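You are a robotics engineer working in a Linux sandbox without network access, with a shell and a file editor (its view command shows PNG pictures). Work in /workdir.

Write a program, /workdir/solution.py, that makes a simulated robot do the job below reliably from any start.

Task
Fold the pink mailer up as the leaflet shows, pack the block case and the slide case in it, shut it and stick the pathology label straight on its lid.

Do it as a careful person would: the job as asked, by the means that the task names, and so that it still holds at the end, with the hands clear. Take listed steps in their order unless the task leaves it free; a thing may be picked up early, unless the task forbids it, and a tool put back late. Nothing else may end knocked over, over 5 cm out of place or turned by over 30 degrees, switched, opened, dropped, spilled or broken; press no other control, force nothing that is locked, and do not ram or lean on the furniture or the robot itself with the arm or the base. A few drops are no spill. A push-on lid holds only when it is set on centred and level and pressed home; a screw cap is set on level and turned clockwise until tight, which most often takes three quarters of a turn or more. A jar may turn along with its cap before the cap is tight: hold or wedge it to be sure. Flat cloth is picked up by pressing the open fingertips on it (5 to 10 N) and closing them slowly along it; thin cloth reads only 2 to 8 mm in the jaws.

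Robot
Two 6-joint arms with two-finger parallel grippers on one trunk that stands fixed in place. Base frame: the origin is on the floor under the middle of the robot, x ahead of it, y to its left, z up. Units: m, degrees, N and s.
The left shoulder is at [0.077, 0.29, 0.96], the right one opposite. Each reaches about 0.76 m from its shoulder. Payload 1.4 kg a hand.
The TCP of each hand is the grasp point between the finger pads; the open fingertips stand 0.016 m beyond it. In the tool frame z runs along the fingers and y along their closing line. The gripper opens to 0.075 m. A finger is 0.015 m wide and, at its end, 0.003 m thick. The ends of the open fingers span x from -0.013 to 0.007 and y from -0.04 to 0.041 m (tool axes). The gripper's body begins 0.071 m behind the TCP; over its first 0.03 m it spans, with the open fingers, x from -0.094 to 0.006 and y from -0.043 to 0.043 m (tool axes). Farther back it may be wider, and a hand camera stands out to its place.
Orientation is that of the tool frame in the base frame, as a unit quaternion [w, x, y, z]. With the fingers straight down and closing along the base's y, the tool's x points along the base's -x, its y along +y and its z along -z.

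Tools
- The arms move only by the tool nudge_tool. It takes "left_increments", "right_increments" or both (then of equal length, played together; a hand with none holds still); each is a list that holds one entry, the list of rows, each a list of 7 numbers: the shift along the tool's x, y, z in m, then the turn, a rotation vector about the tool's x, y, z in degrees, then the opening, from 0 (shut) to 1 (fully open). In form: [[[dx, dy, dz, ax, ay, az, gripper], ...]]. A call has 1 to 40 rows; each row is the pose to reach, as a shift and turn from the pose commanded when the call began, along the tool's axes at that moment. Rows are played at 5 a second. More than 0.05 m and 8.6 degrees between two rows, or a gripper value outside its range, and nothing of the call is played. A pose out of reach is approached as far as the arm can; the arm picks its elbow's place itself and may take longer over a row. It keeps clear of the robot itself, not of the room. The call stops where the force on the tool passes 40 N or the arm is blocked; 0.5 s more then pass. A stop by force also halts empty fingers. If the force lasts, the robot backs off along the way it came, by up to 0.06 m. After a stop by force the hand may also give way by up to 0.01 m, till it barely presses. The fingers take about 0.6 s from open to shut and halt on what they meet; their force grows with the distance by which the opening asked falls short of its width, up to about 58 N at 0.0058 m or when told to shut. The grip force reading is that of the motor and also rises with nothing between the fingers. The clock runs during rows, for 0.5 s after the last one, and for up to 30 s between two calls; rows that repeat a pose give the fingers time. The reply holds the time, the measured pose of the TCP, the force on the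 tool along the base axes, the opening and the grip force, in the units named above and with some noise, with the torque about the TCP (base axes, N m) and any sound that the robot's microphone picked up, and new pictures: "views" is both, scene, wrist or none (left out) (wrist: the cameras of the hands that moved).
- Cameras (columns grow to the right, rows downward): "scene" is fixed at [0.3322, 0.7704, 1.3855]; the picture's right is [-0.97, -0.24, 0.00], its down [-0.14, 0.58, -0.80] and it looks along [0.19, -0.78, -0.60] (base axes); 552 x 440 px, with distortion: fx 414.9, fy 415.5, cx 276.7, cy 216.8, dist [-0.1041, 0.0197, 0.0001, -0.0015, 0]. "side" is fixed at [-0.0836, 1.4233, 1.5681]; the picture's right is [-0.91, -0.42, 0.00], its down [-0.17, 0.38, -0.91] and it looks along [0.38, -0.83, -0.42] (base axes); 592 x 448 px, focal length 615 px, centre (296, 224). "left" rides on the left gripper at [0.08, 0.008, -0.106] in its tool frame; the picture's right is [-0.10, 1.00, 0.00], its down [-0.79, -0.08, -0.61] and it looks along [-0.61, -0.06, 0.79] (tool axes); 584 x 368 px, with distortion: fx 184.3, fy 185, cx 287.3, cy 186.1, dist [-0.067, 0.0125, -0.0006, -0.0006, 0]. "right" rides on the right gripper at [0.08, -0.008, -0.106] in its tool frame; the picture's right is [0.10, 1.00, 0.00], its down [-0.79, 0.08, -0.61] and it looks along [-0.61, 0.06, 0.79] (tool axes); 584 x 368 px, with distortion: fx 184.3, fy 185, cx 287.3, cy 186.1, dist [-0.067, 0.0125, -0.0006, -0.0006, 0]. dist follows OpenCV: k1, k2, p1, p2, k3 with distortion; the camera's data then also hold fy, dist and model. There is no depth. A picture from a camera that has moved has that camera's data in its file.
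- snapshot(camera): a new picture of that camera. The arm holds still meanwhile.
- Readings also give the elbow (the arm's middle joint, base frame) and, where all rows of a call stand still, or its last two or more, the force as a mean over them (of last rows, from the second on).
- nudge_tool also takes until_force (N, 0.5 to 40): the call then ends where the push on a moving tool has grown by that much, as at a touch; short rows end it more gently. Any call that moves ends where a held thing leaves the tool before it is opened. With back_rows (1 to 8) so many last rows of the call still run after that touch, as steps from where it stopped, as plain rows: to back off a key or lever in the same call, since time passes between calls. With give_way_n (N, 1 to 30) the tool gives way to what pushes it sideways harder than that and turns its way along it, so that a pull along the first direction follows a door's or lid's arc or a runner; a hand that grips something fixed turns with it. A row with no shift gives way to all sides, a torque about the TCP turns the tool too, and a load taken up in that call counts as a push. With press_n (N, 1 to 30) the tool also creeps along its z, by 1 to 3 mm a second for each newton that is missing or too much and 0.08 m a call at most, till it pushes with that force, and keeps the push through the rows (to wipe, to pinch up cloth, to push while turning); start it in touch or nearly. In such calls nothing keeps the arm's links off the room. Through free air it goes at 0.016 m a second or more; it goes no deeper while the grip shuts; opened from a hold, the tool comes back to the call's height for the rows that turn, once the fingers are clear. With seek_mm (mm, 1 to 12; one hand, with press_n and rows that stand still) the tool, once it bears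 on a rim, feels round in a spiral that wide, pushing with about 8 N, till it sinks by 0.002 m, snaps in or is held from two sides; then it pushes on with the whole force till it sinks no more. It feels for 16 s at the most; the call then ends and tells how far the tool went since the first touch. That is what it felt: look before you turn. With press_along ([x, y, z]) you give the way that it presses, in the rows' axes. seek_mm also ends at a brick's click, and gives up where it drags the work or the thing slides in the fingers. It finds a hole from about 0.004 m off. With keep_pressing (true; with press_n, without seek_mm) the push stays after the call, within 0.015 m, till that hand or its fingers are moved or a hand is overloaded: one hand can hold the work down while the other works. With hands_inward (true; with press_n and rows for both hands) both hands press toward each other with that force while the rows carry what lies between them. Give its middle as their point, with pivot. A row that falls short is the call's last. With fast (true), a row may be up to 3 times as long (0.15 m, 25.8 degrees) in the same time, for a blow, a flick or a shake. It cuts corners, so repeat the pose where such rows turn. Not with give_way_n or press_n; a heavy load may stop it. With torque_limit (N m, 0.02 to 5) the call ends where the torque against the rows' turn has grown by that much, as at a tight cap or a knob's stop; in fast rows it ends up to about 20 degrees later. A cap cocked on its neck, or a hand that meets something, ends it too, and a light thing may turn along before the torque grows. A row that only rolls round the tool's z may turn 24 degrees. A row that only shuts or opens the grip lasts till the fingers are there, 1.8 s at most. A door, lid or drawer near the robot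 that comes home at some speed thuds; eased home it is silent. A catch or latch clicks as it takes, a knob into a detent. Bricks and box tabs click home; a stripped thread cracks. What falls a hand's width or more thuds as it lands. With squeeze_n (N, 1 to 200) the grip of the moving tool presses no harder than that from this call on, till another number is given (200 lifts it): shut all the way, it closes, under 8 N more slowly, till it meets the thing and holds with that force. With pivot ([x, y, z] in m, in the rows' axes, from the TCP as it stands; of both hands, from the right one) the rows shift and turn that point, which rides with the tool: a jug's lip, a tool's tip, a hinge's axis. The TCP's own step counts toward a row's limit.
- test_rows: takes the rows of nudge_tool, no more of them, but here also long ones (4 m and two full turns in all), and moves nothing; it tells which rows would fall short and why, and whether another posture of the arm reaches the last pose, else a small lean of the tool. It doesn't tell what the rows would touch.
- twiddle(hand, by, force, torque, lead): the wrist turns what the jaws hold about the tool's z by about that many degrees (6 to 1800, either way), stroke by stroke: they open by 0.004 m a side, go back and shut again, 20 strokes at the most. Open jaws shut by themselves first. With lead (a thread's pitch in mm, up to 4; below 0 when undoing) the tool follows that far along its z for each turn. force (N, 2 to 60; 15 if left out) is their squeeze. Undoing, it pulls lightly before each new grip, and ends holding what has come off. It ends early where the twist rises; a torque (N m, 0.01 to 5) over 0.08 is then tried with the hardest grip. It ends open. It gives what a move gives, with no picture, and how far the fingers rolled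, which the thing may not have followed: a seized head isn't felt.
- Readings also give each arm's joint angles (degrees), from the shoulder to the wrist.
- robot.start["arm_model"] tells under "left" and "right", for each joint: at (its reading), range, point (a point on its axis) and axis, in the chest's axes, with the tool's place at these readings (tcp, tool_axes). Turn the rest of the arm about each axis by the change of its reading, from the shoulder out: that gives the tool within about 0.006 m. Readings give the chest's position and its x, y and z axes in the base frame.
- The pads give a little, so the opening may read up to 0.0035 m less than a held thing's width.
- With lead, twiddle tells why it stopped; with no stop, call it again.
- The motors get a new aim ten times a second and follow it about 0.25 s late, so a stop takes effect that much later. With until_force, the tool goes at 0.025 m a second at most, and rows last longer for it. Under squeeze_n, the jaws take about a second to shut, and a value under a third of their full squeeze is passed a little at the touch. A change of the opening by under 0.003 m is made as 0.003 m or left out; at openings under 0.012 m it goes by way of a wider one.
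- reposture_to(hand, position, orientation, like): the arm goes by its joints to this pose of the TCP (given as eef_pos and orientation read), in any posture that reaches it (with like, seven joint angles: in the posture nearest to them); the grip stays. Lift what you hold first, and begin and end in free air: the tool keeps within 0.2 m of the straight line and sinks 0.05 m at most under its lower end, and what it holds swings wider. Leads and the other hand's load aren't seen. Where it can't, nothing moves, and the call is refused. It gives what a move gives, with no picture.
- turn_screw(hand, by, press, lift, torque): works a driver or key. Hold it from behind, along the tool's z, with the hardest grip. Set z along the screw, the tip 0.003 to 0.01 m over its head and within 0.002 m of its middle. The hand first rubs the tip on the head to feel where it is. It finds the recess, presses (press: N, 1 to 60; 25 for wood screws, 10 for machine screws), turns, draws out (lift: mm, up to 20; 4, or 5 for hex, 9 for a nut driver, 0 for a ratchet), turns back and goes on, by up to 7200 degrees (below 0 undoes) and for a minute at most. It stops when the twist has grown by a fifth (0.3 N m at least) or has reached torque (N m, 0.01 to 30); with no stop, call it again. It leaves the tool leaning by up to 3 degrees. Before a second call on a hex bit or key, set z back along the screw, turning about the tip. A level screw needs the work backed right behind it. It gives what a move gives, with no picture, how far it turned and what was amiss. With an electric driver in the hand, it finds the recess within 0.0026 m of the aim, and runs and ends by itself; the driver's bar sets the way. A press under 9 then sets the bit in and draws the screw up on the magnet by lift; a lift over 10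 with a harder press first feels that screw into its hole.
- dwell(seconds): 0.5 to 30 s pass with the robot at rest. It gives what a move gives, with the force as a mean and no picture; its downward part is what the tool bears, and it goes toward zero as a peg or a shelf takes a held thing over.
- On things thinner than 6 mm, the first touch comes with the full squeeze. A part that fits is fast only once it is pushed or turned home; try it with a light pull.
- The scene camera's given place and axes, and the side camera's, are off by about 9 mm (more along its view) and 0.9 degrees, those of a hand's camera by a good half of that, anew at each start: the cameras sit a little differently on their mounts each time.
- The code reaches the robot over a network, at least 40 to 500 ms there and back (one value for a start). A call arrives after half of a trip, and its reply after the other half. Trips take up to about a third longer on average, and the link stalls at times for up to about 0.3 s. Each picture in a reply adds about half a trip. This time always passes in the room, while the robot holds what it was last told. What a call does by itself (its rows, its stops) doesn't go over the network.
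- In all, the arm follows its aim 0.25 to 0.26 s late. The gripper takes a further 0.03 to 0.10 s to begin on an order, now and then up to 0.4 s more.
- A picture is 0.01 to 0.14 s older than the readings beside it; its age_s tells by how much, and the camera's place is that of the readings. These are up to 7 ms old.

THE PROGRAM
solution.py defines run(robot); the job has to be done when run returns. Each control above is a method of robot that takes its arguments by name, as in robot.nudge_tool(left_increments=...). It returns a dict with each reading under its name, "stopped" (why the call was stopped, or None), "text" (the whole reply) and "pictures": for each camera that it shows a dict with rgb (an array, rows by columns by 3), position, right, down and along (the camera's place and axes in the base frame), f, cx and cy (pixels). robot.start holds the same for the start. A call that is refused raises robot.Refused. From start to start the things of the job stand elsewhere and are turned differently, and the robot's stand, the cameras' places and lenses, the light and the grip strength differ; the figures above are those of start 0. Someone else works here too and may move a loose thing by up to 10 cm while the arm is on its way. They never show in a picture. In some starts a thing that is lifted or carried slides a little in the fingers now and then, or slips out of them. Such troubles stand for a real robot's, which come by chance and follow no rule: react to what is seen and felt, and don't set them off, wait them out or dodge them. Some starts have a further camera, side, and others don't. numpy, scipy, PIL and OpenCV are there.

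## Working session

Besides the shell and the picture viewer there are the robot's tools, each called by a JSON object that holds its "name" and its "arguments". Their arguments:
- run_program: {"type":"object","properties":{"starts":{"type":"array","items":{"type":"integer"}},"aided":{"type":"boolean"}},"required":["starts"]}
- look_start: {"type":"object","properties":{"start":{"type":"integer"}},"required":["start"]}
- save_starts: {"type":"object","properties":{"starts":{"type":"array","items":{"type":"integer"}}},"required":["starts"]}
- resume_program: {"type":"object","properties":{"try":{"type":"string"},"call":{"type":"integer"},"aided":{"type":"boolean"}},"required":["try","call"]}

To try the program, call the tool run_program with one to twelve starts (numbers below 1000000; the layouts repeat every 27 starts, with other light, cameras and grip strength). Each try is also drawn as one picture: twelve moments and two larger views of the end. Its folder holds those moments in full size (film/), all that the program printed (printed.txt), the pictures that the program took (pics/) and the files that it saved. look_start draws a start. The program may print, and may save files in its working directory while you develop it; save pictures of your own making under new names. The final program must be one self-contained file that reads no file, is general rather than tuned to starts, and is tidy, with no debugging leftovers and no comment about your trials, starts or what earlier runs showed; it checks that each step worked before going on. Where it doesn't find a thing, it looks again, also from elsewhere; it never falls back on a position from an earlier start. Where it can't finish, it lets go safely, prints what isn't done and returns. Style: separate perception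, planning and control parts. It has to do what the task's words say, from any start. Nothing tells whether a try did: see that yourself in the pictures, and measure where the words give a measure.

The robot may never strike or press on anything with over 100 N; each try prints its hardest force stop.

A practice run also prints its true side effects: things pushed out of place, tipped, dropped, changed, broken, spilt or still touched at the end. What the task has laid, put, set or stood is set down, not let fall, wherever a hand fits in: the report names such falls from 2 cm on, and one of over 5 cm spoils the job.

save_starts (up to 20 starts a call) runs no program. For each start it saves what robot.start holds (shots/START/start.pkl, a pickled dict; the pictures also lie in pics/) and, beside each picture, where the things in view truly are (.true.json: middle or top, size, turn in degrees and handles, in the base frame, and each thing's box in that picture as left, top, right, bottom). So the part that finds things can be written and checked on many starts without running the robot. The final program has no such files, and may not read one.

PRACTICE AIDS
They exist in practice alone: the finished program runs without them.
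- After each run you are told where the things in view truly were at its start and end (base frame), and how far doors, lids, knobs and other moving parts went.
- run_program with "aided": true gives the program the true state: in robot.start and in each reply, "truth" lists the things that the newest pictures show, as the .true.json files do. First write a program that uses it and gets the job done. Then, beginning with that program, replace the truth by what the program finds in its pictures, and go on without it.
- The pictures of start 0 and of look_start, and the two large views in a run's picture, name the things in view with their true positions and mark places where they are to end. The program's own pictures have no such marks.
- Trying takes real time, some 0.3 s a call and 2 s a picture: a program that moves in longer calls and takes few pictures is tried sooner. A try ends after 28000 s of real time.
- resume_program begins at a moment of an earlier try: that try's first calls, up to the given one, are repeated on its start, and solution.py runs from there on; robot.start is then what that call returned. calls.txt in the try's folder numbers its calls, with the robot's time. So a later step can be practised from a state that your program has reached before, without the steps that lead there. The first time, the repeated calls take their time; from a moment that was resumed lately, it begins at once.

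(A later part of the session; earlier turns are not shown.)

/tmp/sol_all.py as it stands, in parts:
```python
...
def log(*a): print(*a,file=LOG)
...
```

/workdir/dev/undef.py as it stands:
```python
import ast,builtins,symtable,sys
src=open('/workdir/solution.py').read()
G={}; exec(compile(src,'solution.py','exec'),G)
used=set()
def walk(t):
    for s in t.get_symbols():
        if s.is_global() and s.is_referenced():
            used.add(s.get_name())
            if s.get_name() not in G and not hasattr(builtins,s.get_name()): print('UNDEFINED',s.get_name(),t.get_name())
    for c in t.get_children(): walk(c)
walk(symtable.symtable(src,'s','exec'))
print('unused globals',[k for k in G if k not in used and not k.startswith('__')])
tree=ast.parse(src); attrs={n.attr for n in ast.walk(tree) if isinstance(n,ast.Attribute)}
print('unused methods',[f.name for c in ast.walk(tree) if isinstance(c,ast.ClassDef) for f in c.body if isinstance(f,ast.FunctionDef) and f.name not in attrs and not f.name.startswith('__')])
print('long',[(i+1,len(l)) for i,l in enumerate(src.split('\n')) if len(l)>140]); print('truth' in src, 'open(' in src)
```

```bash
cd /workdir; sed -n 1,60p src/h.py; ls runs/089_start131; grep -n "F" runs/089_start131/log.txt | sed -n 1,30p | cut -c1-220
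```

```text
# ---------------- development harness ----------------
import pickle, os, sys, copy, signal, time, traceback
def _alarm(*a): raise SystemExit('WATCHDOG')
signal.signal(signal.SIGALRM,_alarm)
np.set_printoptions(precision=1, suppress=True, linewidth=170)
TRUTH_NAME={n:'pink mailer '+{'front':'front wall','back':'back wall','tuck':'tuck flap'}.get(n,n.replace('outer','outer wall').replace('inner','inner wall').replace(' top',' wall top').replace(' wing',' lid wing')) for n in CREASES}
SHORT={n:{'front':'F','back':'B','lid':'Lid','tuck':'Tk'}.get(n,''.join(w[0] for w in n.split()).upper()) for n in CREASES}
LOG=open('log.txt','w',buffering=1); SPY=JOB=None; STOP_AT=None; TWEAK={}
def log(*a): print(*a,file=LOG)
def vec(v,f='%.1f'): return '['+' '.join(f%x for x in v)+']'
def angs(a,fresh=None): return ' '.join('%s=%.0f%s'%(SHORT[n],v,'' if fresh is None or n in fresh else '?') for n,v in a.items() if abs(v)>2.5)
Arm.told=0
class Spy:
    def __init__(s,robot):
        global SPY; SPY=s
        s.r=robot; s.start=robot.start; signal.alarm(300); s.Refused=robot.Refused; s.n=0; s.truth={}; s.angles=dict.fromkeys(CREASES,0.); s.fresh=set(); s.time=0; s.note(robot.start)
        if RESUME: s.start=dict(s.start,pictures={h:robot.snapshot(camera=h)['pictures'][h] for h in HANDS})
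    def note(s,r):
        s.time=r.get('time',s.time)
        if 'left_ft_force' in r: s.last=r
        for t in r.get('truth') or ():
            s.truth[t['name']]=t
            for n in CREASES:
                if t['name']==TRUTH_NAME[n]: s.angles[n]=t['now']; s.fresh.add(n)
    def __getattr__(s,name):
        f=getattr(s.r,name)
        def call(**k):
            if name!='snapshot': s.fresh=set()
            signal.alarm(1500); r=f(**k); s.n+=1; s.note(r); signal.alarm(300)
            if s.n>4000: raise SystemExit('TOO MANY CALLS')
            for l in r['text'].split('\n'):
                if l and (name!='snapshot' or 'heard' in l) and not l.startswith(('left_','right_','chest','time','left joints','right joints','truth')): log("   >>",s.n,l[:400])
            return r
        return call
    def place(s,name='pink mailer'):
        t=s.truth.get('pathology label' if name=='label' else name)
        return t and flat_pose(t['centre'][0]*1e3,t['centre'][1]*1e3,t['yaw'],740 if name=='pink mailer' else t['centre'][2]*1e3-t['size'][2]*500)
    def news(s):
        t=s.truth.get('pink mailer'); old=s.__dict__.setdefault('told',{}); o=[]
        if not t: return ''
        p=np.r_[np.multiply(t['centre'][:2],1e3),t['yaw']*2,t['tilt']*2]
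        if abs(p-old.get('p',1e9)).max()>2.5: old['p']=p; o.append('M(%.0f %.0f|%g t%g)'%(*p[:2],t['yaw'],t['tilt']))
        for n in CREASES:
            if n in s.fresh and abs(s.angles[n]-old.get(n,0))>2.5: old[n]=s.angles[n]; o.append('%s=%.0f'%(SHORT[n],s.angles[n]))
        return ' '.join(o)
    def text(s):
        t=s.truth.get('pink mailer')
        return t and 'M(%.0f %.0f %.0f|%g t%g) '%(*np.multiply(t['centre'],1e3)-(0,0,740),t['yaw'],t['tilt'])+angs(s.angles,s.fresh)
def wrapm(cls,name):
    def deco(g):
        if cls is None: f=globals()[name]; globals()[name]=lambda *a,**k:g(f,*a,**k)
        else: f=getattr(cls,name); setattr(cls,name,lambda *a,**k:g(f,*a,**k))
    return deco
def caller():
    return '<'.join([f.name for f in traceback.extract_stack()[::-1] if f.name[0] not in '<_' and f.name not in('caller','move','attempt','work','run','call')][:3])
@wrapm(Arms,'move')
def _move(f,A,*a,**k):
    f(A,*a,**k); Bi=inverse(JOB.mailer.place); o=[]
calls.txt
ck_110.pkl
ck_121.pkl
ck_129.pkl
ck_135.pkl
ck_151.pkl
ck_162.pkl
ck_177.pkl
ck_18.pkl
ck_189.pkl
ck_200.pkl
ck_210.pkl
ck_220.pkl
ck_231.pkl
ck_240.pkl
ck_254.pkl
ck_264.pkl
ck_27.pkl
ck_278.pkl
ck_289.pkl
ck_350.pkl
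ck_36.pkl
ck_378.pkl
ck_399.pkl
ck_421.pkl
ck_45.pkl
ck_456.pkl
ck_470.pkl
ck_482.pkl
ck_501.pkl
ck_54.pkl
ck_540.pkl
ck_548.pkl
ck_561.pkl
ck_63.pkl
ck_85.pkl
ck_99.pkl
film
film.png
log.txt
looks
pics
printed.txt
solution.py
1:   1 travel<park L[-242 -142 175] e[-1.7 -0.4 1.2] F[-0 2 0] w75.1
2:   2 travel<park R[439 -143 171] e[-0.5 -1.9 -2.7] F[0 -0 1] w75.1
3:   3 travel<park L[-240 -143 172] e[0.3 -1.4 -2.5] F[-0 -2 -1] w75.1
4:   4 travel<park L[-239 -142 176] e[0.7 -0.1 1.6] F[-1 -0 -2] w75.1
5:   5 travel<visit R[190 -152 250] e[0.4 -2.2 -0.4] F[2 -2 -1] w75.1
6:   7 travel<visit R[133 -30 188] e[3.0 0.5 -1.9] F[-1 1 0] w75.1
7:   9 travel<visit R[310 28 208] e[0.3 -1.7 -2.0] F[-0 -2 -0] w75.1
8:   11 travel<park R[442 -141 173] e[1.8 0.5 -0.6] F[1 3 0] w75.1
9:   12 travel<visit L[-69 -153 246] e[0.7 -3.5 -3.6] F[-1 -1 -1] w75.1
10:   14 travel<visit L[-13 -32 186] e[-2.7 -2.2 -4.4] F[1 0 1] w75.1
11:   16 travel<visit L[-190 29 207] e[0.3 -0.9 -2.7] F[-1 -2 -2] w75.1
12:   18 travel<park L[-241 -141 176] e[-1.0 0.4 2.3] F[-0 2 0] w75.1
19:   19 travel<slide L[-99 -85 27] e[2.8 -4.7 -1.2] F[1 -2 1] w0.0 g41
20:   20 travel<slide R[191 -3 23] e[6.6 -3.1 -4.8] F[-0 0 1] w0.0 g40
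23:   23 slide L[-97 -86 1] e[4.9 -3.6 -2.2] F[-1 -2 5] w0.0 g41 R[189 1 3] e[5.4 0.1 0.0] F[2 1 10] w0.0 g41
24:   24 slide L[70 -123 -1] e[6.8 -13.8 -4.4] F[-3 -1 2] w0.0 g40 R[192 163 2] e[-0.9 4.8 -0.6] F[2 -2 4] w0.0 g40
25:   25 slide L[67 -123 45] e[-3.7 -0.4 1.6] F[1 -0 -2] w0.0 g40 R[193 165 47] e[0.6 1.9 -0.2] F[0 -1 -1] w0.0 g40
30:   28 travel<slide L[-102 -83 28] e[0.0 -2.6 0.2] F[0 -0 1] w0.0 g40
31:   29 travel<slide R[186 -5 25] e[2.3 -4.9 -2.9] F[0 1 1] w0.0 g40
34:   32 slide L[-100 -86 1] e[1.7 -7.2 -2.3] F[1 -2 7] w0.0 g40 R[190 -0 2] e[4.9 -1.7 -0.8] F[2 -1 8] w0.0 g40
35:   33 slide L[-34 -150 -1] e[-0.8 -12.1 -4.4] F[-2 2 2] w0.0 g41 R[207 40 2] e[1.8 0.7 -0.7] F[-0 -3 4] w0.0 g40
36:   34 slide L[-37 -148 45] e[-3.0 2.0 1.1] F[-0 -0 -2] w0.0 g40 R[205 40 47] e[-1.6 0.1 0.0] F[0 -0 -1] w0.0 g41
41:   37 travel<slide L[-104 -82 27] e[-1.8 -1.6 -1.5] F[1 -1 0] w0.0 g40
42:   38 travel<slide R[188 -7 21] e[3.6 -6.8 -6.9] F[1 1 0] w0.0 g40
45:   41 slide L[-99 -85 1] e[1.7 -6.5 -2.3] F[-1 -1 7] w0.0 g40 R[187 -2 2] e[2.0 -2.7 -1.0] F[2 -0 8] w0.0 g40
46:   42 slide L[-71 -143 -1] e[-1.8 -13.1 -4.4] F[-2 2 1] w0.0 g40 R[196 5 2] e[1.0 -2.0 -0.9] F[-1 -3 6] w0.0 g40
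47:   43 slide L[-73 -139 45] e[-2.4 3.6 1.6] F[0 0 -2] w0.0 g40 R[195 4 46] e[-0.6 -1.4 -0.6] F[0 -0 -2] w0.0 g40
52:   46 travel<slide L[-103 -81 28] e[-0.8 -0.7 -0.2] F[1 -2 1] w0.0 g40
53:   47 travel<slide R[185 -7 22] e[1.2 -7.3 -5.6] F[0 -1 1] w0.0 g40
56:   50 slide L[-101 -85 1] e[-0.6 -6.7 -2.4] F[-0 -1 7] w0.0 g40 R[189 -2 2] e[2.9 -2.7 -1.3] F[1 -1 10] w0.0 g41
```

```bash
cd /workdir; grep -n "force=\|, 2[0-9],\|, 3[0-9]," src/f_skills.py | cut -c1-170 | head -20; python3 - <<'EOF'
import re,glob,numpy as np,collections
d=collections.defaultdict(list)
for f in glob.glob('runs/08[89]_start*/log.txt'):
    for l in open(f):
        m=re.match(r'\s*\d+ (\S+) ',l)
        if not m: continue
        for F in re.findall(r'F\[([^\]]*)\]',l):
            d[m[1]].append(np.linalg.norm([float(x) for x in F.split()]))
for k,v in d.items():
    if max(v)>17: print(k,len(v),np.percentile(v,[0,5,25,50,75,100]).round(0))
EOF
```

```text
6:SURVEY_VIEWS = (((0, 0, 0), (300, -130, 990)), ((15, 35, -55), (420, -70, 930)), ((10, 10, 90), (480, -250, 950)))
7:STUDY_VIEWS = (((0, 30, 0), (-30, -60, 70)), ((0, 10, 90), (0, -90, 70)), ((45, 10, 30), (-40, -40, 90)),
9:LOW_VIEWS = ((15, 25, 20), (25, 35, 45), (5, 15, 0), (15, 45, 0), (30, 10, -20), (35, 45, 20))
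10:SIDE_VIEWS = ((40, 35, 0), (30, 50, 30), (45, 15, 0), (55, 45, 0))
11:TOP_VIEWS = ((5, 10, 90), (12, 20, 70), (15, 0, 0), (20, 30, 45))
12:LABEL_VIEWS = ((0, 30, 90), (-10, 40, 90), (0, 45, 45), (10, 20, 90))
60:        self.arms.move(hold=0, **{hand: [Way(force=NO_FORCE, rows=2), Way(self.retreat(hand, 25 * Z))]})
66:            hand: [Way(force=NO_FORCE, rows=2), Way(gap=gap, rows=1), Way(rows=1), Way(end, step=14)]})
71:        self.arms.move(hold=0, **{hand: [*ways, Way(shifted(last, height * Z), force=NO_FORCE)]})
217:                self.arms.move(**{hand: [Way(force=holder.force, rows=2)]})
221:        self.arms.move(**{hand: [Way(holder.tool, step=7), Way(force=holder.force, rows=3)]})
238:            self.arms.move(**{hand: [Way(gap=0.0, rows=1), Way(rows=1), Way(force=holder.force, rows=2)]})
246:            Way(swing.tool(length + 6, 5), step=8), Way(swing.tool(length + 6, 0), force=-3 * Z, rows=3)])
249:        self.arms.move(**{hand: [Way(swing.tool(length, 0), force=-3 * Z - 2 * line, rows=3), Way(force=force, rows=3)]})
253:                self.arms.move(**{hand: [Way(force=force, rows=3)]})
257:                self.arms.move(**{hand: [Way(force=force + push * line, rows=2), Way(force=force, rows=2)]})
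268:    def pinch_way(self, mailer, name, spot, rotation, force=NO_FORCE, step=8):
298:        self.arms.move(**{hand: back + [Way(backed_off(back[-1].tool, 35), force=NO_FORCE)]})
305:            self.arms.move(hold=0, **{hand: [way._replace(force=way.force + extra)]})
hold_down<hold_floor 152 [16. 18. 23. 27. 29. 33.]
catch<start_ear 125 [ 2.  5.  6.  8. 10. 22.]
follow<catch 398 [ 1.  1.  3.  5.  6. 29.]
catch<start_front 46 [ 5.  5.  6.  9. 16. 27.]
travel<push_over 72 [ 1.  2.  3.  3.  4. 24.]
bend<push_over 360 [ 1.  2.  3.  4.  5. 25.]
set_front_ear 27 [ 0.  2.  3.  3.  5. 17.]
hold_down<raise_back 11 [24. 25. 25. 27. 28. 29.]
raise_back<close_right 88 [ 1.  2.  3.  4. 11. 30.]
let_go<close_right 23 [ 1.  1.  2.  2.  2. 22.]
travel<roll_over 23 [ 1.  2.  2.  3.  4. 18.]
roll_over<close_side 93 [ 1.  2.  3.  4.  4. 22.]
lock_side<close_side 85 [ 1.  1.  7. 18. 25. 34.]
hold_wall<shift_box 18 [ 0.  0.  1.  4. 14. 20.]
hold_wall<start_tuck 22 [ 0.  1.  1.  4. 14. 19.]
shut_lid 66 [ 1.  2.  2.  3.  9. 22.]
```

```bash
cd /workdir; mkdir -p bak/098; cp src/*.py bak/098/; cat src/[a-g]_*.py > solution.py; cp solution.py bak/098/solution_final.py; python3 -m py_compile solution.py; python3 dev/undef.py | tail -8; awk 'length>138{print FILENAME": "FNR": "length}' solution.py; grep -n "open(\|pickle\|truth\|print(" solution.py; wc solution.py
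```

```text
UNDEFINED side top
UNDEFINED sign top
UNDEFINED x top
UNDEFINED y top
unused globals ['block_faces', 'run']
unused methods []
long []
False False
1201:def footprint(mailer):
1224:    clear = table.clearance(placed(np.vstack([footprint(mailer), landings]), places)).min(-1) - 5
1238:    start, points, balance = place_of(mailer), footprint(mailer), np.array([[0, 45.0]])
2418:            print(f'The label lies {offset:.0f} mm and {slant:.0f} degrees off its place.')
2511:        print(f'Stopped: {failure}. Not done: {", ".join(left)}.')
  2512  15379 132032 solution.py
```

{"name": "run_program", "arguments": {"starts": [184,185,186,187,188,189,190,191,192,193,194,195]}}

```text
start 184: the program ran to its end; ended at 997 s after 428 calls; force stops 0; side effects: none; picture: runs/098_start184/film.png
truly, at the start (base frame, m): pink mailer middle [0.371, 0.142, 0.741], turned -62.0 degrees; block case middle [0.481, -0.243, 0.758], turned -96.0 degrees; pink mailer inside top [0.374, 0.143, 0.743], turned -62.0 degrees; slide case middle [0.409, -0.235, 0.757], turned -96.0 degrees; pathology label middle [0.581, -0.254, 0.823], turned -96.0 degrees; pink mailer front wall middle [0.298, 0.103, 0.741], turned to 0.0 degrees (shut 90.0, open 0.0); pink mailer right front ear middle [0.346, 0.013, 0.741], turned to -0.0 degrees (shut 90.0, open 0.0); pink mailer left front ear middle [0.251, 0.194, 0.741], turned to -0.0 degrees (shut 90.0, open 0.0); pink mailer right outer wall middle [0.424, 0.04, 0.741], turned to -0.0 degrees (shut 90.0, open 0.0); pink mailer right wall top middle [0.441, 0.009, 0.741], turned to -0.0 degrees (shut 90.0, open 0.0); pink mailer left outer wall middle [0.317, 0.243, 0.741], turned to -0.0 degrees (shut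 90.0, open 0.0); dispatch board middle [0.531, -0.248, 0.744], turned -96.0 degrees; pink mailer right inner wall middle [0.456, -0.021, 0.741], turned to -0.0 degrees (shut 90.0, open 0.0); pink mailer back wall middle [0.444, 0.18, 0.741], turned to -0.0 degrees (shut 90.0, open 0.0); pink mailer left wall top middle [0.301, 0.274, 0.741], turned to -0.0 degrees (shut 90.0, open 0.0); pink mailer right back ear middle [0.491, 0.089, 0.741], turned to 0.0 degrees (shut 90.0, open 0.0)
truly, at the end (base frame, m): pink mailer middle [0.409, 0.03, 0.741], turned -89.0 degrees; block case middle [0.417, 0.004, 0.753], turned -177.0 degrees; pink mailer inside top [0.413, 0.03, 0.743], turned -89.0 degrees; slide case middle [0.415, 0.057, 0.752], turned -179.0 degrees; pathology label middle [0.41, 0.011, 0.804], turned -89.0 degrees; pink mailer left wall top middle [0.408, 0.111, 0.805], turned to 82.7 degrees (shut 90.0, open 0.0); pink mailer left front ear middle [0.378, 0.11, 0.772], turned to 89.5 degrees (shut 90.0, open 0.0); pink mailer left outer wall middle [0.408, 0.114, 0.773], turned to 89.6 degrees (shut 90.0, open 0.0); pink mailer left inner wall middle [0.408, 0.107, 0.775], turned to 96.6 degrees (shut 90.0, open 0.0); pink mailer left lid wing middle [0.409, 0.098, 0.78], turned to 100.7 degrees (shut 90.0, open 0.0); pink mailer left back ear middle [0.436, 0.111, 0.771], turned to 89.5 degrees (shut 90.0, open 0.0); dispatch board middle [0.531, -0.248, 0.744], turned -96.0 degrees; pink mailer right wall top middle [0.41, -0.05, 0.805], turned to 83.4 degrees (shut 90.0, open 0.0); pink mailer right front ear middle [0.381, -0.05, 0.772], turned to 89.5 degrees (shut 90.0, open 0.0); pink mailer right outer wall middle [0.41, -0.053, 0.773],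 turned to 89.6 degrees (shut 90.0, open 0.0); pink mailer lid middle [0.409, 0.03, 0.802], turned to 91.5 degrees (shut 90.0, open 0.0)
truly, parts that move: pink mailer front wall turns from 90 (shut) to 0 (open) degrees: 0 at the start, 0 to 146.2 on the way, 89.2 at the end; pink mailer right front ear turns from 90 (shut) to 0 (open) degrees: -0 at the start, -27.1 to 159 on the way, 89.5 at the end; pink mailer left front ear turns from 90 (shut) to 0 (open) degrees: -0 at the start, -27.9 to 158.4 on the way, 89.5 at the end; pink mailer right outer wall turns from 90 (shut) to 0 (open) degrees: -0 at the start, -0 to 90.5 on the way, 89.6 at the end; pink mailer right wall top turns from 90 (shut) to 0 (open) degrees: -0 at the start, -0 to 98.7 on the way, 83.4 at the end; pink mailer left outer wall turns from 90 (shut) to 0 (open) degrees: -0 at the start, -0 to 90.4 on the way, 89.6 at the end; pink mailer right inner wall turns from 90 (shut) to 0 (open) degrees: -0 at the start, -0 to 110.1 on the way, 95.9 at the end; pink mailer back wall turns from 90 (shut) to 0 (open) degrees: -0 at the start, -0 to 91.2 on the way, 91.2 at the end

start 185: the program ran to its end; ended at 1163 s after 524 calls; force stops 0; side effects: none; picture: runs/098_start185/film.png
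truly, at the start (base frame, m): pink mailer middle [0.454, 0.133, 0.741], turned -138.0 degrees; block case middle [0.527, -0.247, 0.758], turned -86.0 degrees; pink mailer inside top [0.456, 0.13, 0.743], turned -138.0 degrees; slide case middle [0.455, -0.252, 0.757], turned -86.0 degrees; pathology label middle [0.627, -0.241, 0.823], turned -86.0 degrees; pink mailer right front ear middle [0.323, 0.124, 0.741], turned to -0.0 degrees (shut 90.0, open 0.0); pink mailer right outer wall middle [0.369, 0.055, 0.741], turned to -0.0 degrees (shut 90.0, open 0.0); pink mailer right wall top middle [0.343, 0.032, 0.741], turned to -0.0 degrees (shut 90.0, open 0.0); pink mailer right inner wall middle [0.318, 0.009, 0.741], turned to -0.0 degrees (shut 90.0, open 0.0); pink mailer front wall middle [0.398, 0.194, 0.741], turned to 0.0 degrees (shut 90.0, open 0.0); pink mailer right back ear middle [0.433, 0.003, 0.741], turned to 0.0 degrees (shut 90.0, open 0.0); pink mailer back wall middle [0.51, 0.071, 0.741], turned to -0.0 degrees (shut 90.0, open 0.0); pink mailer right lid wing middle [0.494, -0.053, 0.741], turned to 0.0 degrees (shut 90.0, open 0.0); pink mailer left front ear middle [0.474, 0.262, 0.741], turned to -0.0 degrees (shut 90.0, open 0.0); pink mailer left outer wall middle [0.538, 0.21, 0.741], turned to -0.0 degrees (shut 90.0, open 0.0); pink mailer lid middle [0.565, 0.011, 0.741], turned to -0.0 degrees (shut 90.0, open 0.0)
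truly, at the end (base frame, m): pink mailer middle [0.414, 0.038, 0.741], turned -90.0 degrees; block case middle [0.424, 0.012, 0.753], turned -179.0 degrees; pink mailer inside top [0.418, 0.038, 0.743], turned -90.0 degrees; slide case middle [0.42, 0.067, 0.752], turned -178.0 degrees; pathology label middle [0.415, 0.018, 0.804], turned -89.0 degrees; pink mailer left wall top middle [0.414, 0.118, 0.805], turned to 80.3 degrees (shut 90.0, open 0.0); pink mailer left front ear middle [0.384, 0.117, 0.772], turned to 89.5 degrees (shut 90.0, open 0.0); pink mailer left outer wall middle [0.414, 0.121, 0.773], turned to 89.6 degrees (shut 90.0, open 0.0); pink mailer left inner wall middle [0.414, 0.114, 0.775], turned to 98.9 degrees (shut 90.0, open 0.0); pink mailer left lid wing middle [0.415, 0.106, 0.78], turned to 100.1 degrees (shut 90.0, open 0.0); pink mailer left back ear middle [0.442, 0.118, 0.771], turned to 89.5 degrees (shut 90.0, open 0.0); pink mailer right wall top middle [0.415, -0.043, 0.805], turned to 82.0 degrees (shut 90.0, open 0.0); dispatch board middle [0.577, -0.244, 0.744], turned -86.0 degrees; pink mailer right front ear middle [0.386, -0.043, 0.772], turned to 89.5 degrees (shut 90.0, open 0.0); pink mailer front wall middle [0.362, 0.037, 0.773], turned to 89.2 degrees (shut 90.0, open 0.0); pink mailer lid middle [0.415, 0.038, 0.802], turned to 91.5 degrees (shut 90.0, open 0.0)
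truly, parts that move: pink mailer right front ear turns from 90 (shut) to 0 (open) degrees: -0 at the start, -26.7 to 157.5 on the way, 89.5 at the end; pink mailer right outer wall turns from 90 (shut) to 0 (open) degrees: -0 at the start, -0 to 90.5 on the way, 89.6 at the end; pink mailer right wall top turns from 90 (shut) to 0 (open) degrees: -0 at the start, -0.8 to 98.9 on the way, 82 at the end; pink mailer right inner wall turns from 90 (shut) to 0 (open) degrees: -0 at the start, -0.7 to 101.1 on the way, 97.3 at the end; pink mailer front wall turns from 90 (shut) to 0 (open) degrees: 0 at the start, 0 to 146.1 on the way, 89.2 at the end; pink mailer right back ear turns from 90 (shut) to 0 (open) degrees: 0 at the start, 0 to 172 on the way, 89.5 at the end; pink mailer back wall turns from 90 (shut) to 0 (open) degrees: -0 at the start, -0.6 to 91.2 on the way, 91.2 at the end; pink mailer right lid wing turns from 90 (shut) to 0 (open) degrees: 0 at the start, 0 to 172 on the way, 100.8 at the end

start 186: the program ran to its end; ended at 1151 s after 509 calls; force stops 0; side effects: none; picture: runs/098_start186/film.png
truly, at the start (base frame, m): pink mailer middle [0.487, 0.24, 0.741], turned -67.0 degrees; block case middle [0.583, -0.13, 0.758], turned -97.0 degrees; pink mailer inside top [0.491, 0.241, 0.743], turned -67.0 degrees; slide case middle [0.511, -0.121, 0.757], turned -97.0 degrees; pathology label middle [0.683, -0.141, 0.823], turned -97.0 degrees; pink mailer front wall middle [0.411, 0.208, 0.741], turned to 0.0 degrees (shut 90.0, open 0.0); pink mailer right front ear middle [0.452, 0.114, 0.741], turned to -0.0 degrees (shut 90.0, open 0.0); pink mailer left front ear middle [0.372, 0.303, 0.741], turned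 to -0.0 degrees (shut 90.0, open 0.0); pink mailer right outer wall middle [0.532, 0.134, 0.741], turned to -0.0 degrees (shut 90.0, open 0.0); pink mailer right wall top middle [0.545, 0.102, 0.741], turned to -0.0 degrees (shut 90.0, open 0.0); pink mailer left outer wall middle [0.443, 0.346, 0.741], turned to -0.0 degrees (shut 90.0, open 0.0); pink mailer right inner wall middle [0.559, 0.07, 0.741], turned to -0.0 degrees (shut 90.0, open 0.0); pink mailer left wall top middle [0.429, 0.378, 0.741], turned to -0.0 degrees (shut 90.0, open 0.0); pink mailer back wall middle [0.564, 0.272, 0.741], turned to -0.0 degrees (shut 90.0, open 0.0); pink mailer left inner wall middle [0.416, 0.409, 0.741], turned to -0.0 degrees (shut 90.0, open 0.0); pink mailer right back ear middle [0.602, 0.177, 0.741], turned to 0.0 degrees (shut 90.0, open 0.0)
truly, at the end (base frame, m): pink mailer middle [0.418, 0.056, 0.741], turned -86.0 degrees; block case middle [0.427, 0.028, 0.753], turned -175.0 degrees; pink mailer inside top [0.422, 0.057, 0.743], turned -86.0 degrees; slide case middle [0.422, 0.083, 0.752], turned -174.0 degrees; pathology label middle [0.419, 0.03, 0.804], turned -86.0 degrees; pink mailer left wall top middle [0.412, 0.136, 0.805], turned to 82.3 degrees (shut 90.0, open 0.0); pink mailer left front ear middle [0.383, 0.134, 0.772], turned to 89.5 degrees (shut 90.0, open 0.0); pink mailer left outer wall middle [0.412, 0.14, 0.773], turned to 89.6 degrees (shut 90.0, open 0.0); pink mailer left inner wall middle [0.412, 0.132, 0.775], turned to 97.0 degrees (shut 90.0, open 0.0); pink mailer left lid wing middle [0.414, 0.124, 0.78], turned to 100.8 degrees (shut 90.0, open 0.0); pink mailer left back ear middle [0.44, 0.138, 0.771], turned to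 89.5 degrees (shut 90.0, open 0.0); pink mailer right wall top middle [0.423, -0.024, 0.805], turned to 83.6 degrees (shut 90.0, open 0.0); pink mailer right front ear middle [0.394, -0.026, 0.772], turned to 89.5 degrees (shut 90.0, open 0.0); pink mailer front wall middle [0.366, 0.053, 0.773], turned to 89.2 degrees (shut 90.0, open 0.0); pink mailer lid middle [0.418, 0.056, 0.802], turned to 91.5 degrees (shut 90.0, open 0.0); pink mailer tuck flap middle [0.369, 0.053, 0.772], turned to 88.1 degrees (shut 90.0, open 0.0)
truly, parts that move: pink mailer front wall turns from 90 (shut) to 0 (open) degrees: 0 at the start, 0 to 146.6 on the way, 89.2 at the end; pink mailer right front ear turns from 90 (shut) to 0 (open) degrees: -0 at the start, -27.9 to 162.6 on the way, 89.5 at the end; pink mailer left front ear turns from 90 (shut) to 0 (open) degrees: -0 at the start, -27.9 to 158.1 on the way, 89.5 at the end; pink mailer right outer wall turns from 90 (shut) to 0 (open) degrees: -0 at the start, -0.1 to 90.5 on the way, 89.6 at the end; pink mailer right wall top turns from 90 (shut) to 0 (open) degrees: -0 at the start, -0 to 98.3 on the way, 83.6 at the end; pink mailer left outer wall turns from 90 (shut) to 0 (open) degrees: -0 at the start, -0 to 90.5 on the way, 89.6 at the end; pink mailer right inner wall turns from 90 (shut) to 0 (open) degrees: -0 at the start, -1.6 to 109.7 on the way, 95.7 at the end; pink mailer left wall top turns from 90 (shut) to 0 (open) degrees: -0 at the start, -0 to 97.9 on the way, 82.3 at the end

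start 187: the program ran to its end; ended at 1119 s after 432 calls; force stops 0; side effects: none; picture: runs/098_start187/film.png
truly, at the start (base frame, m): pink mailer middle [0.371, 0.222, 0.741], turned -115.0 degrees; block case middle [0.528, -0.182, 0.758], turned -86.0 degrees; pink mailer inside top [0.374, 0.221, 0.743], turned -115.0 degrees; slide case middle [0.456, -0.187, 0.757], turned -86.0 degrees; pathology label middle [0.628, -0.176, 0.823], turned -86.0 degrees; pink mailer right outer wall middle [0.323, 0.118, 0.741], turned to -0.0 degrees (shut 90.0, open 0.0); pink mailer right front ear middle [0.254, 0.163, 0.741], turned to -0.0 degrees (shut 90.0, open 0.0); pink mailer right wall top middle [0.308, 0.086, 0.741], turned to -0.0 degrees (shut 90.0, open 0.0); pink mailer right inner wall middle [0.294, 0.055, 0.741], turned to -0.0 degrees (shut 90.0, open 0.0); pink mailer front wall middle [0.295, 0.257, 0.741], turned to 0.0 degrees (shut 90.0, open 0.0); pink mailer right back ear middle [0.402, 0.095, 0.741], turned to 0.0 degrees (shut 90.0, open 0.0); pink mailer back wall middle [0.446, 0.188, 0.741], turned to -0.0 degrees (shut 90.0, open 0.0); pink mailer right lid wing middle [0.48, 0.068, 0.741], turned to 0.0 degrees (shut 90.0, open 0.0); pink mailer left front ear middle [0.339, 0.35, 0.741], turned to -0.0 degrees (shut 90.0, open 0.0); pink mailer left outer wall middle [0.418, 0.327, 0.741], turned to -0.0 degrees (shut 90.0, open 0.0); pink mailer lid middle [0.52, 0.154, 0.741], turned to -0.0 degrees (shut 90.0, open 0.0)
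truly, at the end (base frame, m): pink mailer middle [0.419, 0.048, 0.741], turned -87.0 degrees; block case middle [0.426, 0.018, 0.753], turned -174.0 degrees; pink mailer inside top [0.423, 0.048, 0.743], turned -87.0 degrees; slide case middle [0.423, 0.073, 0.752], turned -176.0 degrees; pathology label middle [0.423, 0.025, 0.804], turned -87.0 degrees; pink mailer left wall top middle [0.415, 0.128, 0.805], turned to 82.0 degrees (shut 90.0, open 0.0); pink mailer left front ear middle [0.386, 0.126, 0.772], turned to 89.5 degrees (shut 90.0, open 0.0); pink mailer left outer wall middle [0.415, 0.131, 0.773], turned to 89.6 degrees (shut 90.0, open 0.0); pink mailer left inner wall middle [0.415, 0.124, 0.775], turned to 97.3 degrees (shut 90.0, open 0.0); pink mailer left lid wing middle [0.417, 0.115, 0.78], turned to 101.3 degrees (shut 90.0, open 0.0); pink mailer left back ear middle [0.443, 0.129, 0.771], turned to 89.5 degrees (shut 90.0, open 0.0); pink mailer lid middle [0.419, 0.048, 0.802], turned to 91.5 degrees (shut 90.0, open 0.0); pink mailer front wall middle [0.367, 0.045, 0.773], turned to 89.2 degrees (shut 90.0, open 0.0); pink mailer tuck flap middle [0.37, 0.045, 0.772], turned to 88.1 degrees (shut 90.0, open 0.0); pink mailer right wall top middle [0.423, -0.032, 0.805], turned to 81.1 degrees (shut 90.0, open 0.0); pink mailer right front ear middle [0.394, -0.034, 0.772], turned to 89.5 degrees (shut 90.0, open 0.0)
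truly, parts that move: pink mailer right outer wall turns from 90 (shut) to 0 (open) degrees: -0 at the start, -0 to 90.6 on the way, 89.6 at the end; pink mailer right front ear turns from 90 (shut) to 0 (open) degrees: -0 at the start, -26.6 to 159.5 on the way, 89.5 at the end; pink mailer right wall top turns from 90 (shut) to 0 (open) degrees: -0 at the start, -0 to 98.1 on the way, 81.1 at the end; pink mailer right inner wall turns from 90 (shut) to 0 (open) degrees: -0 at the start, -0 to 108.5 on the way, 98.1 at the end; pink mailer front wall turns from 90 (shut) to 0 (open) degrees: 0 at the start, 0 to 146.1 on the way, 89.2 at the end; pink mailer right back ear turns from 90 (shut) to 0 (open) degrees: 0 at the start, 0 to 169.9 on the way, 89.5 at the end; pink mailer back wall turns from 90 (shut) to 0 (open) degrees: -0 at the start, -0.2 to 91.2 on the way, 91.2 at the end; pink mailer right lid wing turns from 90 (shut) to 0 (open) degrees: 0 at the start, 0 to 172 on the way, 101.3 at the end

start 188: the program ran to its end; ended at 1205 s after 473 calls; force stops 0; side effects: none; picture: runs/098_start188/film.png
truly, at the start (base frame, m): pink mailer middle [0.478, 0.182, 0.741], turned -104.0 degrees; block case middle [0.624, -0.191, 0.758], turned -100.0 degrees; pink mailer inside top [0.482, 0.181, 0.743], turned -104.0 degrees; slide case middle [0.553, -0.179, 0.757], turned -100.0 degrees; pathology label middle [0.723, -0.209, 0.823], turned -100.0 degrees; pink mailer right front ear middle [0.374, 0.102, 0.741], turned to -0.0 degrees (shut 90.0, open 0.0); pink mailer front wall middle [0.398, 0.202, 0.741], turned to 0.0 degrees (shut 90.0, open 0.0); pink mailer right outer wall middle [0.45, 0.071, 0.741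], turned to -0.0 degrees (shut 90.0, open 0.0); pink mailer right wall top middle [0.442, 0.037, 0.741], turned to -0.0 degrees (shut 90.0, open 0.0); pink mailer right inner wall middle [0.434, 0.004, 0.741], turned to -0.0 degrees (shut 90.0, open 0.0); pink mailer left front ear middle [0.423, 0.301, 0.741], turned to -0.0 degrees (shut 90.0, open 0.0); pink mailer right back ear middle [0.533, 0.063, 0.741], turned to 0.0 degrees (shut 90.0, open 0.0); pink mailer back wall middle [0.559, 0.162, 0.741], turned to -0.0 degrees (shut 90.0, open 0.0); pink mailer left outer wall middle [0.506, 0.294, 0.741], turned to -0.0 degrees (shut 90.0, open 0.0); pink mailer left wall top middle [0.514, 0.328, 0.741], turned to -0.0 degrees (shut 90.0, open 0.0); pink mailer left back ear middle [0.582, 0.262, 0.741], turned to 0.0 degrees (shut 90.0, open 0.0)
truly, at the end (base frame, m): pink mailer middle [0.463, 0.059, 0.741], turned -89.0 degrees; block case middle [0.468, 0.031, 0.753], turned -178.0 degrees; pink mailer inside top [0.467, 0.059, 0.743], turned -89.0 degrees; slide case middle [0.466, 0.091, 0.752], turned -176.0 degrees; pathology label middle [0.465, 0.037, 0.804], turned -90.0 degrees; pink mailer left wall top middle [0.462, 0.139, 0.805], turned to 83.3 degrees (shut 90.0, open 0.0); pink mailer left front ear middle [0.432, 0.139, 0.772], turned to 89.5 degrees (shut 90.0, open 0.0); pink mailer left outer wall middle [0.462, 0.143, 0.773], turned to 89.6 degrees (shut 90.0, open 0.0); pink mailer left inner wall middle [0.462, 0.136, 0.775], turned to 96.0 degrees (shut 90.0, open 0.0); pink mailer left lid wing middle [0.463, 0.127, 0.78], turned to 100.8 degrees (shut 90.0, open 0.0); pink mailer left back ear middle [0.49, 0.14, 0.771], turned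 to 89.5 degrees (shut 90.0, open 0.0); pink mailer front wall middle [0.411, 0.059, 0.773], turned to 89.2 degrees (shut 90.0, open 0.0); pink mailer tuck flap middle [0.414, 0.059, 0.772], turned to 88.1 degrees (shut 90.0, open 0.0); pink mailer lid middle [0.463, 0.059, 0.802], turned to 91.5 degrees (shut 90.0, open 0.0); pink mailer back wall middle [0.513, 0.06, 0.773], turned to 91.2 degrees (shut 90.0, open 0.0); pink mailer right wall top middle [0.464, -0.021, 0.805], turned to 81.1 degrees (shut 90.0, open 0.0)
truly, parts that move: pink mailer right front ear turns from 90 (shut) to 0 (open) degrees: -0 at the start, -25.9 to 162.8 on the way, 89.5 at the end; pink mailer front wall turns from 90 (shut) to 0 (open) degrees: 0 at the start, 0 to 145.8 on the way, 89.2 at the end; pink mailer right outer wall turns from 90 (shut) to 0 (open) degrees: -0 at the start, -0 to 90.6 on the way, 89.6 at the end; pink mailer right wall top turns from 90 (shut) to 0 (open) degrees: -0 at the start, -0 to 98.8 on the way, 81.1 at the end; pink mailer right inner wall turns from 90 (shut) to 0 (open) degrees: -0 at the start, -0 to 100.2 on the way, 98.2 at the end; pink mailer left front ear turns from 90 (shut) to 0 (open) degrees: -0 at the start, -26.1 to 157.3 on the way, 89.5 at the end; pink mailer right back ear turns from 90 (shut) to 0 (open) degrees: 0 at the start, 0 to 172 on the way, 89.5 at the end; pink mailer back wall turns from 90 (shut) to 0 (open) degrees: -0 at the start, -0 to 91.2 on the way, 91.2 at the end

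start 189: the program ran to its end; ended at 1034 s after 433 calls; force stops 0; side effects: none; picture: runs/098_start189/film.png
truly, at the start (base frame, m): pink mailer middle [0.431, 0.192, 0.741], turned -110.0 degrees; block case middle [0.547, -0.183, 0.758], turned -102.0 degrees; pink mailer inside top [0.434, 0.191, 0.743], turned -110.0 degrees; slide case middle [0.477, -0.168, 0.757], turned -102.0 degrees; pathology label middle [0.646, -0.204, 0.823], turned -102.0 degrees; pink mailer right front ear middle [0.318, 0.125, 0.741], turned to -0.0 degrees (shut 90.0, open 0.0); pink mailer right outer wall middle [0.39, 0.085, 0.741], turned to -0.0 degrees (shut 90.0, open 0.0); pink mailer right wall top middle [0.378, 0.052, 0.741], turned to -0.0 degrees (shut 90.0, open 0.0); pink mailer right inner wall middle [0.366, 0.02, 0.741], turned to -0.0 degrees (shut 90.0, open 0.0); pink mailer front wall middle [0.353, 0.221, 0.741], turned to 0.0 degrees (shut 90.0, open 0.0); pink mailer right back ear middle [0.471, 0.068, 0.741], turned to 0.0 degrees (shut 90.0, open 0.0); pink mailer back wall middle [0.509, 0.163, 0.741], turned to -0.0 degrees (shut 90.0, open 0.0); pink mailer left front ear middle [0.39, 0.317, 0.741], turned to -0.0 degrees (shut 90.0, open 0.0); pink mailer right lid wing middle [0.551, 0.046, 0.741], turned to 0.0 degrees (shut 90.0, open 0.0); pink mailer left outer wall middle [0.471, 0.3, 0.741], turned to -0.0 degrees (shut 90.0, open 0.0); pink mailer lid middle [0.585, 0.135, 0.741], turned to -0.0 degrees (shut 90.0, open 0.0)
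truly, at the end (base frame, m): pink mailer middle [0.422, 0.041, 0.741], turned -90.0 degrees; block case middle [0.43, 0.01, 0.753], turned -178.0 degrees; pink mailer inside top [0.426, 0.041, 0.743], turned -90.0 degrees; slide case middle [0.427, 0.065, 0.752], turned -178.0 degrees; pathology label middle [0.424, 0.019, 0.804], turned -90.0 degrees; pink mailer left wall top middle [0.422, 0.121, 0.805], turned to 82.0 degrees (shut 90.0, open 0.0); pink mailer left front ear middle [0.392, 0.121, 0.772], turned to 89.5 degrees (shut 90.0, open 0.0); pink mailer left outer wall middle [0.422, 0.125, 0.773], turned to 89.6 degrees (shut 90.0, open 0.0); pink mailer left inner wall middle [0.422, 0.117, 0.775], turned to 97.3 degrees (shut 90.0, open 0.0); pink mailer left lid wing middle [0.423, 0.109, 0.78], turned to 100.2 degrees (shut 90.0, open 0.0); pink mailer left back ear middle [0.45, 0.121, 0.771], turned to 89.5 degrees (shut 90.0, open 0.0); pink mailer right wall top middle [0.422, -0.039, 0.805], turned to 80.1 degrees (shut 90.0, open 0.0); pink mailer front wall middle [0.37, 0.041, 0.773], turned to 89.2 degrees (shut 90.0, open 0.0); pink mailer lid middle [0.422, 0.041, 0.802], turned to 91.5 degrees (shut 90.0, open 0.0); pink mailer tuck flap middle [0.373, 0.041, 0.772], turned to 88.1 degrees (shut 90.0, open 0.0); pink mailer right front ear middle [0.393, -0.039, 0.772], turned to 89.5 degrees (shut 90.0, open 0.0)
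truly, parts that move: pink mailer right front ear turns from 90 (shut) to 0 (open) degrees: -0 at the start, -25.1 to 158.4 on the way, 89.5 at the end; pink mailer right outer wall turns from 90 (shut) to 0 (open) degrees: -0 at the start, -0 to 90.5 on the way, 89.6 at the end; pink mailer right wall top turns from 90 (shut) to 0 (open) degrees: -0 at the start, -0 to 98.2 on the way, 80.1 at the end; pink mailer right inner wall turns from 90 (shut) to 0 (open) degrees: -0 at the start, -1.6 to 100.5 on the way, 99.2 at the end; pink mailer front wall turns from 90 (shut) to 0 (open) degrees: 0 at the start, 0 to 145.5 on the way, 89.2 at the end; pink mailer right back ear turns from 90 (shut) to 0 (open) degrees: 0 at the start, 0 to 168.8 on the way, 89.5 at the end; pink mailer back wall turns from 90 (shut) to 0 (open) degrees: -0 at the start, -0 to 91.2 on the way, 91.2 at the end; pink mailer left front ear turns from 90 (shut) to 0 (open) degrees: -0 at the start, -25.7 to 158.7 on the way, 89.5 at the end

start 190: the program ran to its end; ended at 1043 s after 464 calls; force stops 0; side effects: none; picture: runs/098_start190/film.png
truly, at the start (base frame, m): pink mailer middle [0.478, 0.057, 0.741], turned -112.0 degrees; block case middle [0.638, -0.224, 0.758], turned -95.0 degrees; pink mailer inside top [0.482, 0.055, 0.743], turned -112.0 degrees; slide case middle [0.566, -0.217, 0.757], turned -95.0 degrees; pathology label middle [0.738, -0.233, 0.823], turned -95.0 degrees; pink mailer front wall middle [0.402, 0.088, 0.741], turned to 0.0 degrees (shut 90.0, open 0.0); pink mailer right front ear middle [0.364, -0.007, 0.741], turned to -0.0 degrees (shut 90.0, open 0.0); pink mailer left front ear middle [0.442, 0.182, 0.741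], turned to -0.0 degrees (shut 90.0, open 0.0); pink mailer right inner wall middle [0.409, -0.113, 0.741], turned to -0.0 degrees (shut 90.0, open 0.0); pink mailer right outer wall middle [0.435, -0.05, 0.741], turned to -0.0 degrees (shut 90.0, open 0.0); pink mailer right wall top middle [0.422, -0.082, 0.741], turned to -0.0 degrees (shut 90.0, open 0.0); pink mailer left outer wall middle [0.522, 0.163, 0.741], turned to -0.0 degrees (shut 90.0, open 0.0); pink mailer left wall top middle [0.535, 0.195, 0.741], turned to -0.0 degrees (shut 90.0, open 0.0); pink mailer back wall middle [0.555, 0.025, 0.741], turned to -0.0 degrees (shut 90.0, open 0.0); pink mailer right back ear middle [0.515, -0.069, 0.741], turned to 0.0 degrees (shut 90.0, open 0.0); pink mailer left inner wall middle [0.548, 0.227, 0.741], turned to -0.0 degrees (shut 90.0, open 0.0)
truly, at the end (base frame, m): pink mailer middle [0.474, 0.036, 0.741], turned -91.0 degrees; block case middle [0.479, 0.004, 0.753], turned -177.0 degrees; pink mailer inside top [0.478, 0.036, 0.743], turned -91.0 degrees; slide case middle [0.48, 0.058, 0.752], turned -178.0 degrees; pathology label middle [0.474, 0.011, 0.804], turned -91.0 degrees; pink mailer left wall top middle [0.475, 0.116, 0.805], turned to 82.4 degrees (shut 90.0, open 0.0); pink mailer left front ear middle [0.445, 0.117, 0.772], turned to 89.5 degrees (shut 90.0, open 0.0); pink mailer left outer wall middle [0.475, 0.12, 0.773], turned to 89.6 degrees (shut 90.0, open 0.0); pink mailer left inner wall middle [0.475, 0.113, 0.775], turned to 96.9 degrees (shut 90.0, open 0.0); pink mailer left lid wing middle [0.476, 0.104, 0.78], turned to 100.8 degrees (shut 90.0, open 0.0); pink mailer left back ear middle [0.503, 0.116, 0.771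], turned to 89.5 degrees (shut 90.0, open 0.0); pink mailer front wall middle [0.422, 0.037, 0.773], turned to 89.2 degrees (shut 90.0, open 0.0); pink mailer tuck flap middle [0.425, 0.037, 0.772], turned to 88.1 degrees (shut 90.0, open 0.0); pink mailer right wall top middle [0.473, -0.044, 0.805], turned to 80.7 degrees (shut 90.0, open 0.0); pink mailer right front ear middle [0.444, -0.044, 0.772], turned to 89.5 degrees (shut 90.0, open 0.0); pink mailer lid middle [0.474, 0.036, 0.802], turned to 91.5 degrees (shut 90.0, open 0.0)
truly, parts that move: pink mailer front wall turns from 90 (shut) to 0 (open) degrees: 0 at the start, 0 to 146.2 on the way, 89.2 at the end; pink mailer right front ear turns from 90 (shut) to 0 (open) degrees: -0 at the start, -27.1 to 160.6 on the way, 89.5 at the end; pink mailer left front ear turns from 90 (shut) to 0 (open) degrees: -0 at the start, -27.8 to 156.9 on the way, 89.5 at the end; pink mailer right inner wall turns from 90 (shut) to 0 (open) degrees: -0 at the start, -0 to 107.8 on the way, 98.6 at the end; pink mailer right outer wall turns from 90 (shut) to 0 (open) degrees: -0 at the start, -0 to 90.6 on the way, 89.6 at the end; pink mailer right wall top turns from 90 (shut) to 0 (open) degrees: -0 at the start, -0 to 97.8 on the way, 80.7 at the end; pink mailer left outer wall turns from 90 (shut) to 0 (open) degrees: -0 at the start, -0 to 90.4 on the way, 89.6 at the end; pink mailer left wall top turns from 90 (shut) to 0 (open) degrees: -0 at the start, -0 to 99 on the way, 82.4 at the end

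start 191: the program ran to its end; ended at 1144 s after 506 calls; force stops 0; side effects: none; picture: runs/098_start191/film.png
truly, at the start (base frame, m): pink mailer middle [0.404, 0.277, 0.741], turned -104.0 degrees; block case middle [0.47, -0.11, 0.758], turned -90.0 degrees; pink mailer inside top [0.408, 0.277, 0.743], turned -104.0 degrees; slide case middle [0.398, -0.11, 0.757], turned -90.0 degrees; pathology label middle [0.571, -0.11, 0.823], turned -90.0 degrees; pink mailer right front ear middle [0.3, 0.198, 0.741], turned to -0.0 degrees (shut 90.0, open 0.0); pink mailer right outer wall middle [0.377, 0.166, 0.741], turned to -0.0 degrees (shut 90.0, open 0.0); pink mailer right wall top middle [0.368, 0.132, 0.741], turned to -0.0 degrees (shut 90.0, open 0.0); pink mailer right inner wall middle [0.36, 0.099, 0.741], turned to -0.0 degrees (shut 90.0, open 0.0); pink mailer front wall middle [0.324, 0.297, 0.741], turned to 0.0 degrees (shut 90.0, open 0.0); pink mailer right back ear middle [0.459, 0.158, 0.741], turned to 0.0 degrees (shut 90.0, open 0.0); pink mailer back wall middle [0.485, 0.257, 0.741], turned to -0.0 degrees (shut 90.0, open 0.0); pink mailer left front ear middle [0.35, 0.397, 0.741], turned to -0.0 degrees (shut 90.0, open 0.0); pink mailer left outer wall middle [0.432, 0.389, 0.741], turned to -0.0 degrees (shut 90.0, open 0.0); pink mailer right lid wing middle [0.541, 0.146, 0.741], turned to 0.0 degrees (shut 90.0, open 0.0); pink mailer left back ear middle [0.508, 0.357, 0.741], turned to 0.0 degrees (shut 90.0, open 0.0)
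truly, at the end (base frame, m): pink mailer middle [0.412, 0.095, 0.741], turned -90.0 degrees; block case middle [0.419, 0.066, 0.753], turned -180.0 degrees; pink mailer inside top [0.416, 0.095, 0.743], turned -90.0 degrees; slide case middle [0.418, 0.124, 0.752], turned -179.0 degrees; pathology label middle [0.414, 0.073, 0.804], turned -90.0 degrees; pink mailer left wall top middle [0.412, 0.175, 0.805], turned to 82.0 degrees (shut 90.0, open 0.0); pink mailer left front ear middle [0.383, 0.175, 0.772], turned to 89.5 degrees (shut 90.0, open 0.0); pink mailer left outer wall middle [0.412, 0.179, 0.773], turned to 89.6 degrees (shut 90.0, open 0.0); pink mailer left inner wall middle [0.412, 0.172, 0.775], turned to 97.3 degrees (shut 90.0, open 0.0); pink mailer left lid wing middle [0.414, 0.163, 0.78], turned to 100.6 degrees (shut 90.0, open 0.0); pink mailer left back ear middle [0.44, 0.175, 0.771], turned to 89.5 degrees (shut 90.0, open 0.0); pink mailer front wall middle [0.36, 0.095, 0.773], turned to 89.2 degrees (shut 90.0, open 0.0); pink mailer tuck flap middle [0.363, 0.095, 0.772], turned to 88.1 degrees (shut 90.0, open 0.0); pink mailer lid middle [0.413, 0.095, 0.802], turned to 91.5 degrees (shut 90.0, open 0.0); pink mailer back wall middle [0.463, 0.095, 0.773], turned to 91.2 degrees (shut 90.0, open 0.0); dispatch board middle [0.52, -0.11, 0.744], turned -90.0 degrees
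truly, parts that move: pink mailer right front ear turns from 90 (shut) to 0 (open) degrees: -0 at the start, -26.6 to 161.7 on the way, 89.5 at the end; pink mailer right outer wall turns from 90 (shut) to 0 (open) degrees: -0 at the start, -0.1 to 90.6 on the way, 89.6 at the end; pink mailer right wall top turns from 90 (shut) to 0 (open) degrees: -0 at the start, -0 to 98.7 on the way, 82.8 at the end; pink mailer right inner wall turns from 90 (shut) to 0 (open) degrees: -0 at the start, -0 to 110.4 on the way, 96.4 at the end; pink mailer front wall turns from 90 (shut) to 0 (open) degrees: 0 at the start, 0 to 146 on the way, 89.2 at the end; pink mailer right back ear turns from 90 (shut) to 0 (open) degrees: 0 at the start, 0 to 167.7 on the way, 89.5 at the end; pink mailer back wall turns from 90 (shut) to 0 (open) degrees: -0 at the start, -0 to 91.2 on the way, 91.2 at the end; pink mailer left front ear turns from 90 (shut) to 0 (open) degrees: -0 at the start, -27.3 to 156.9 on the way, 89.5 at the end

start 192: the program ran to its end; ended at 963 s after 435 calls; force stops 0; side effects: none; picture: runs/098_start192/film.png
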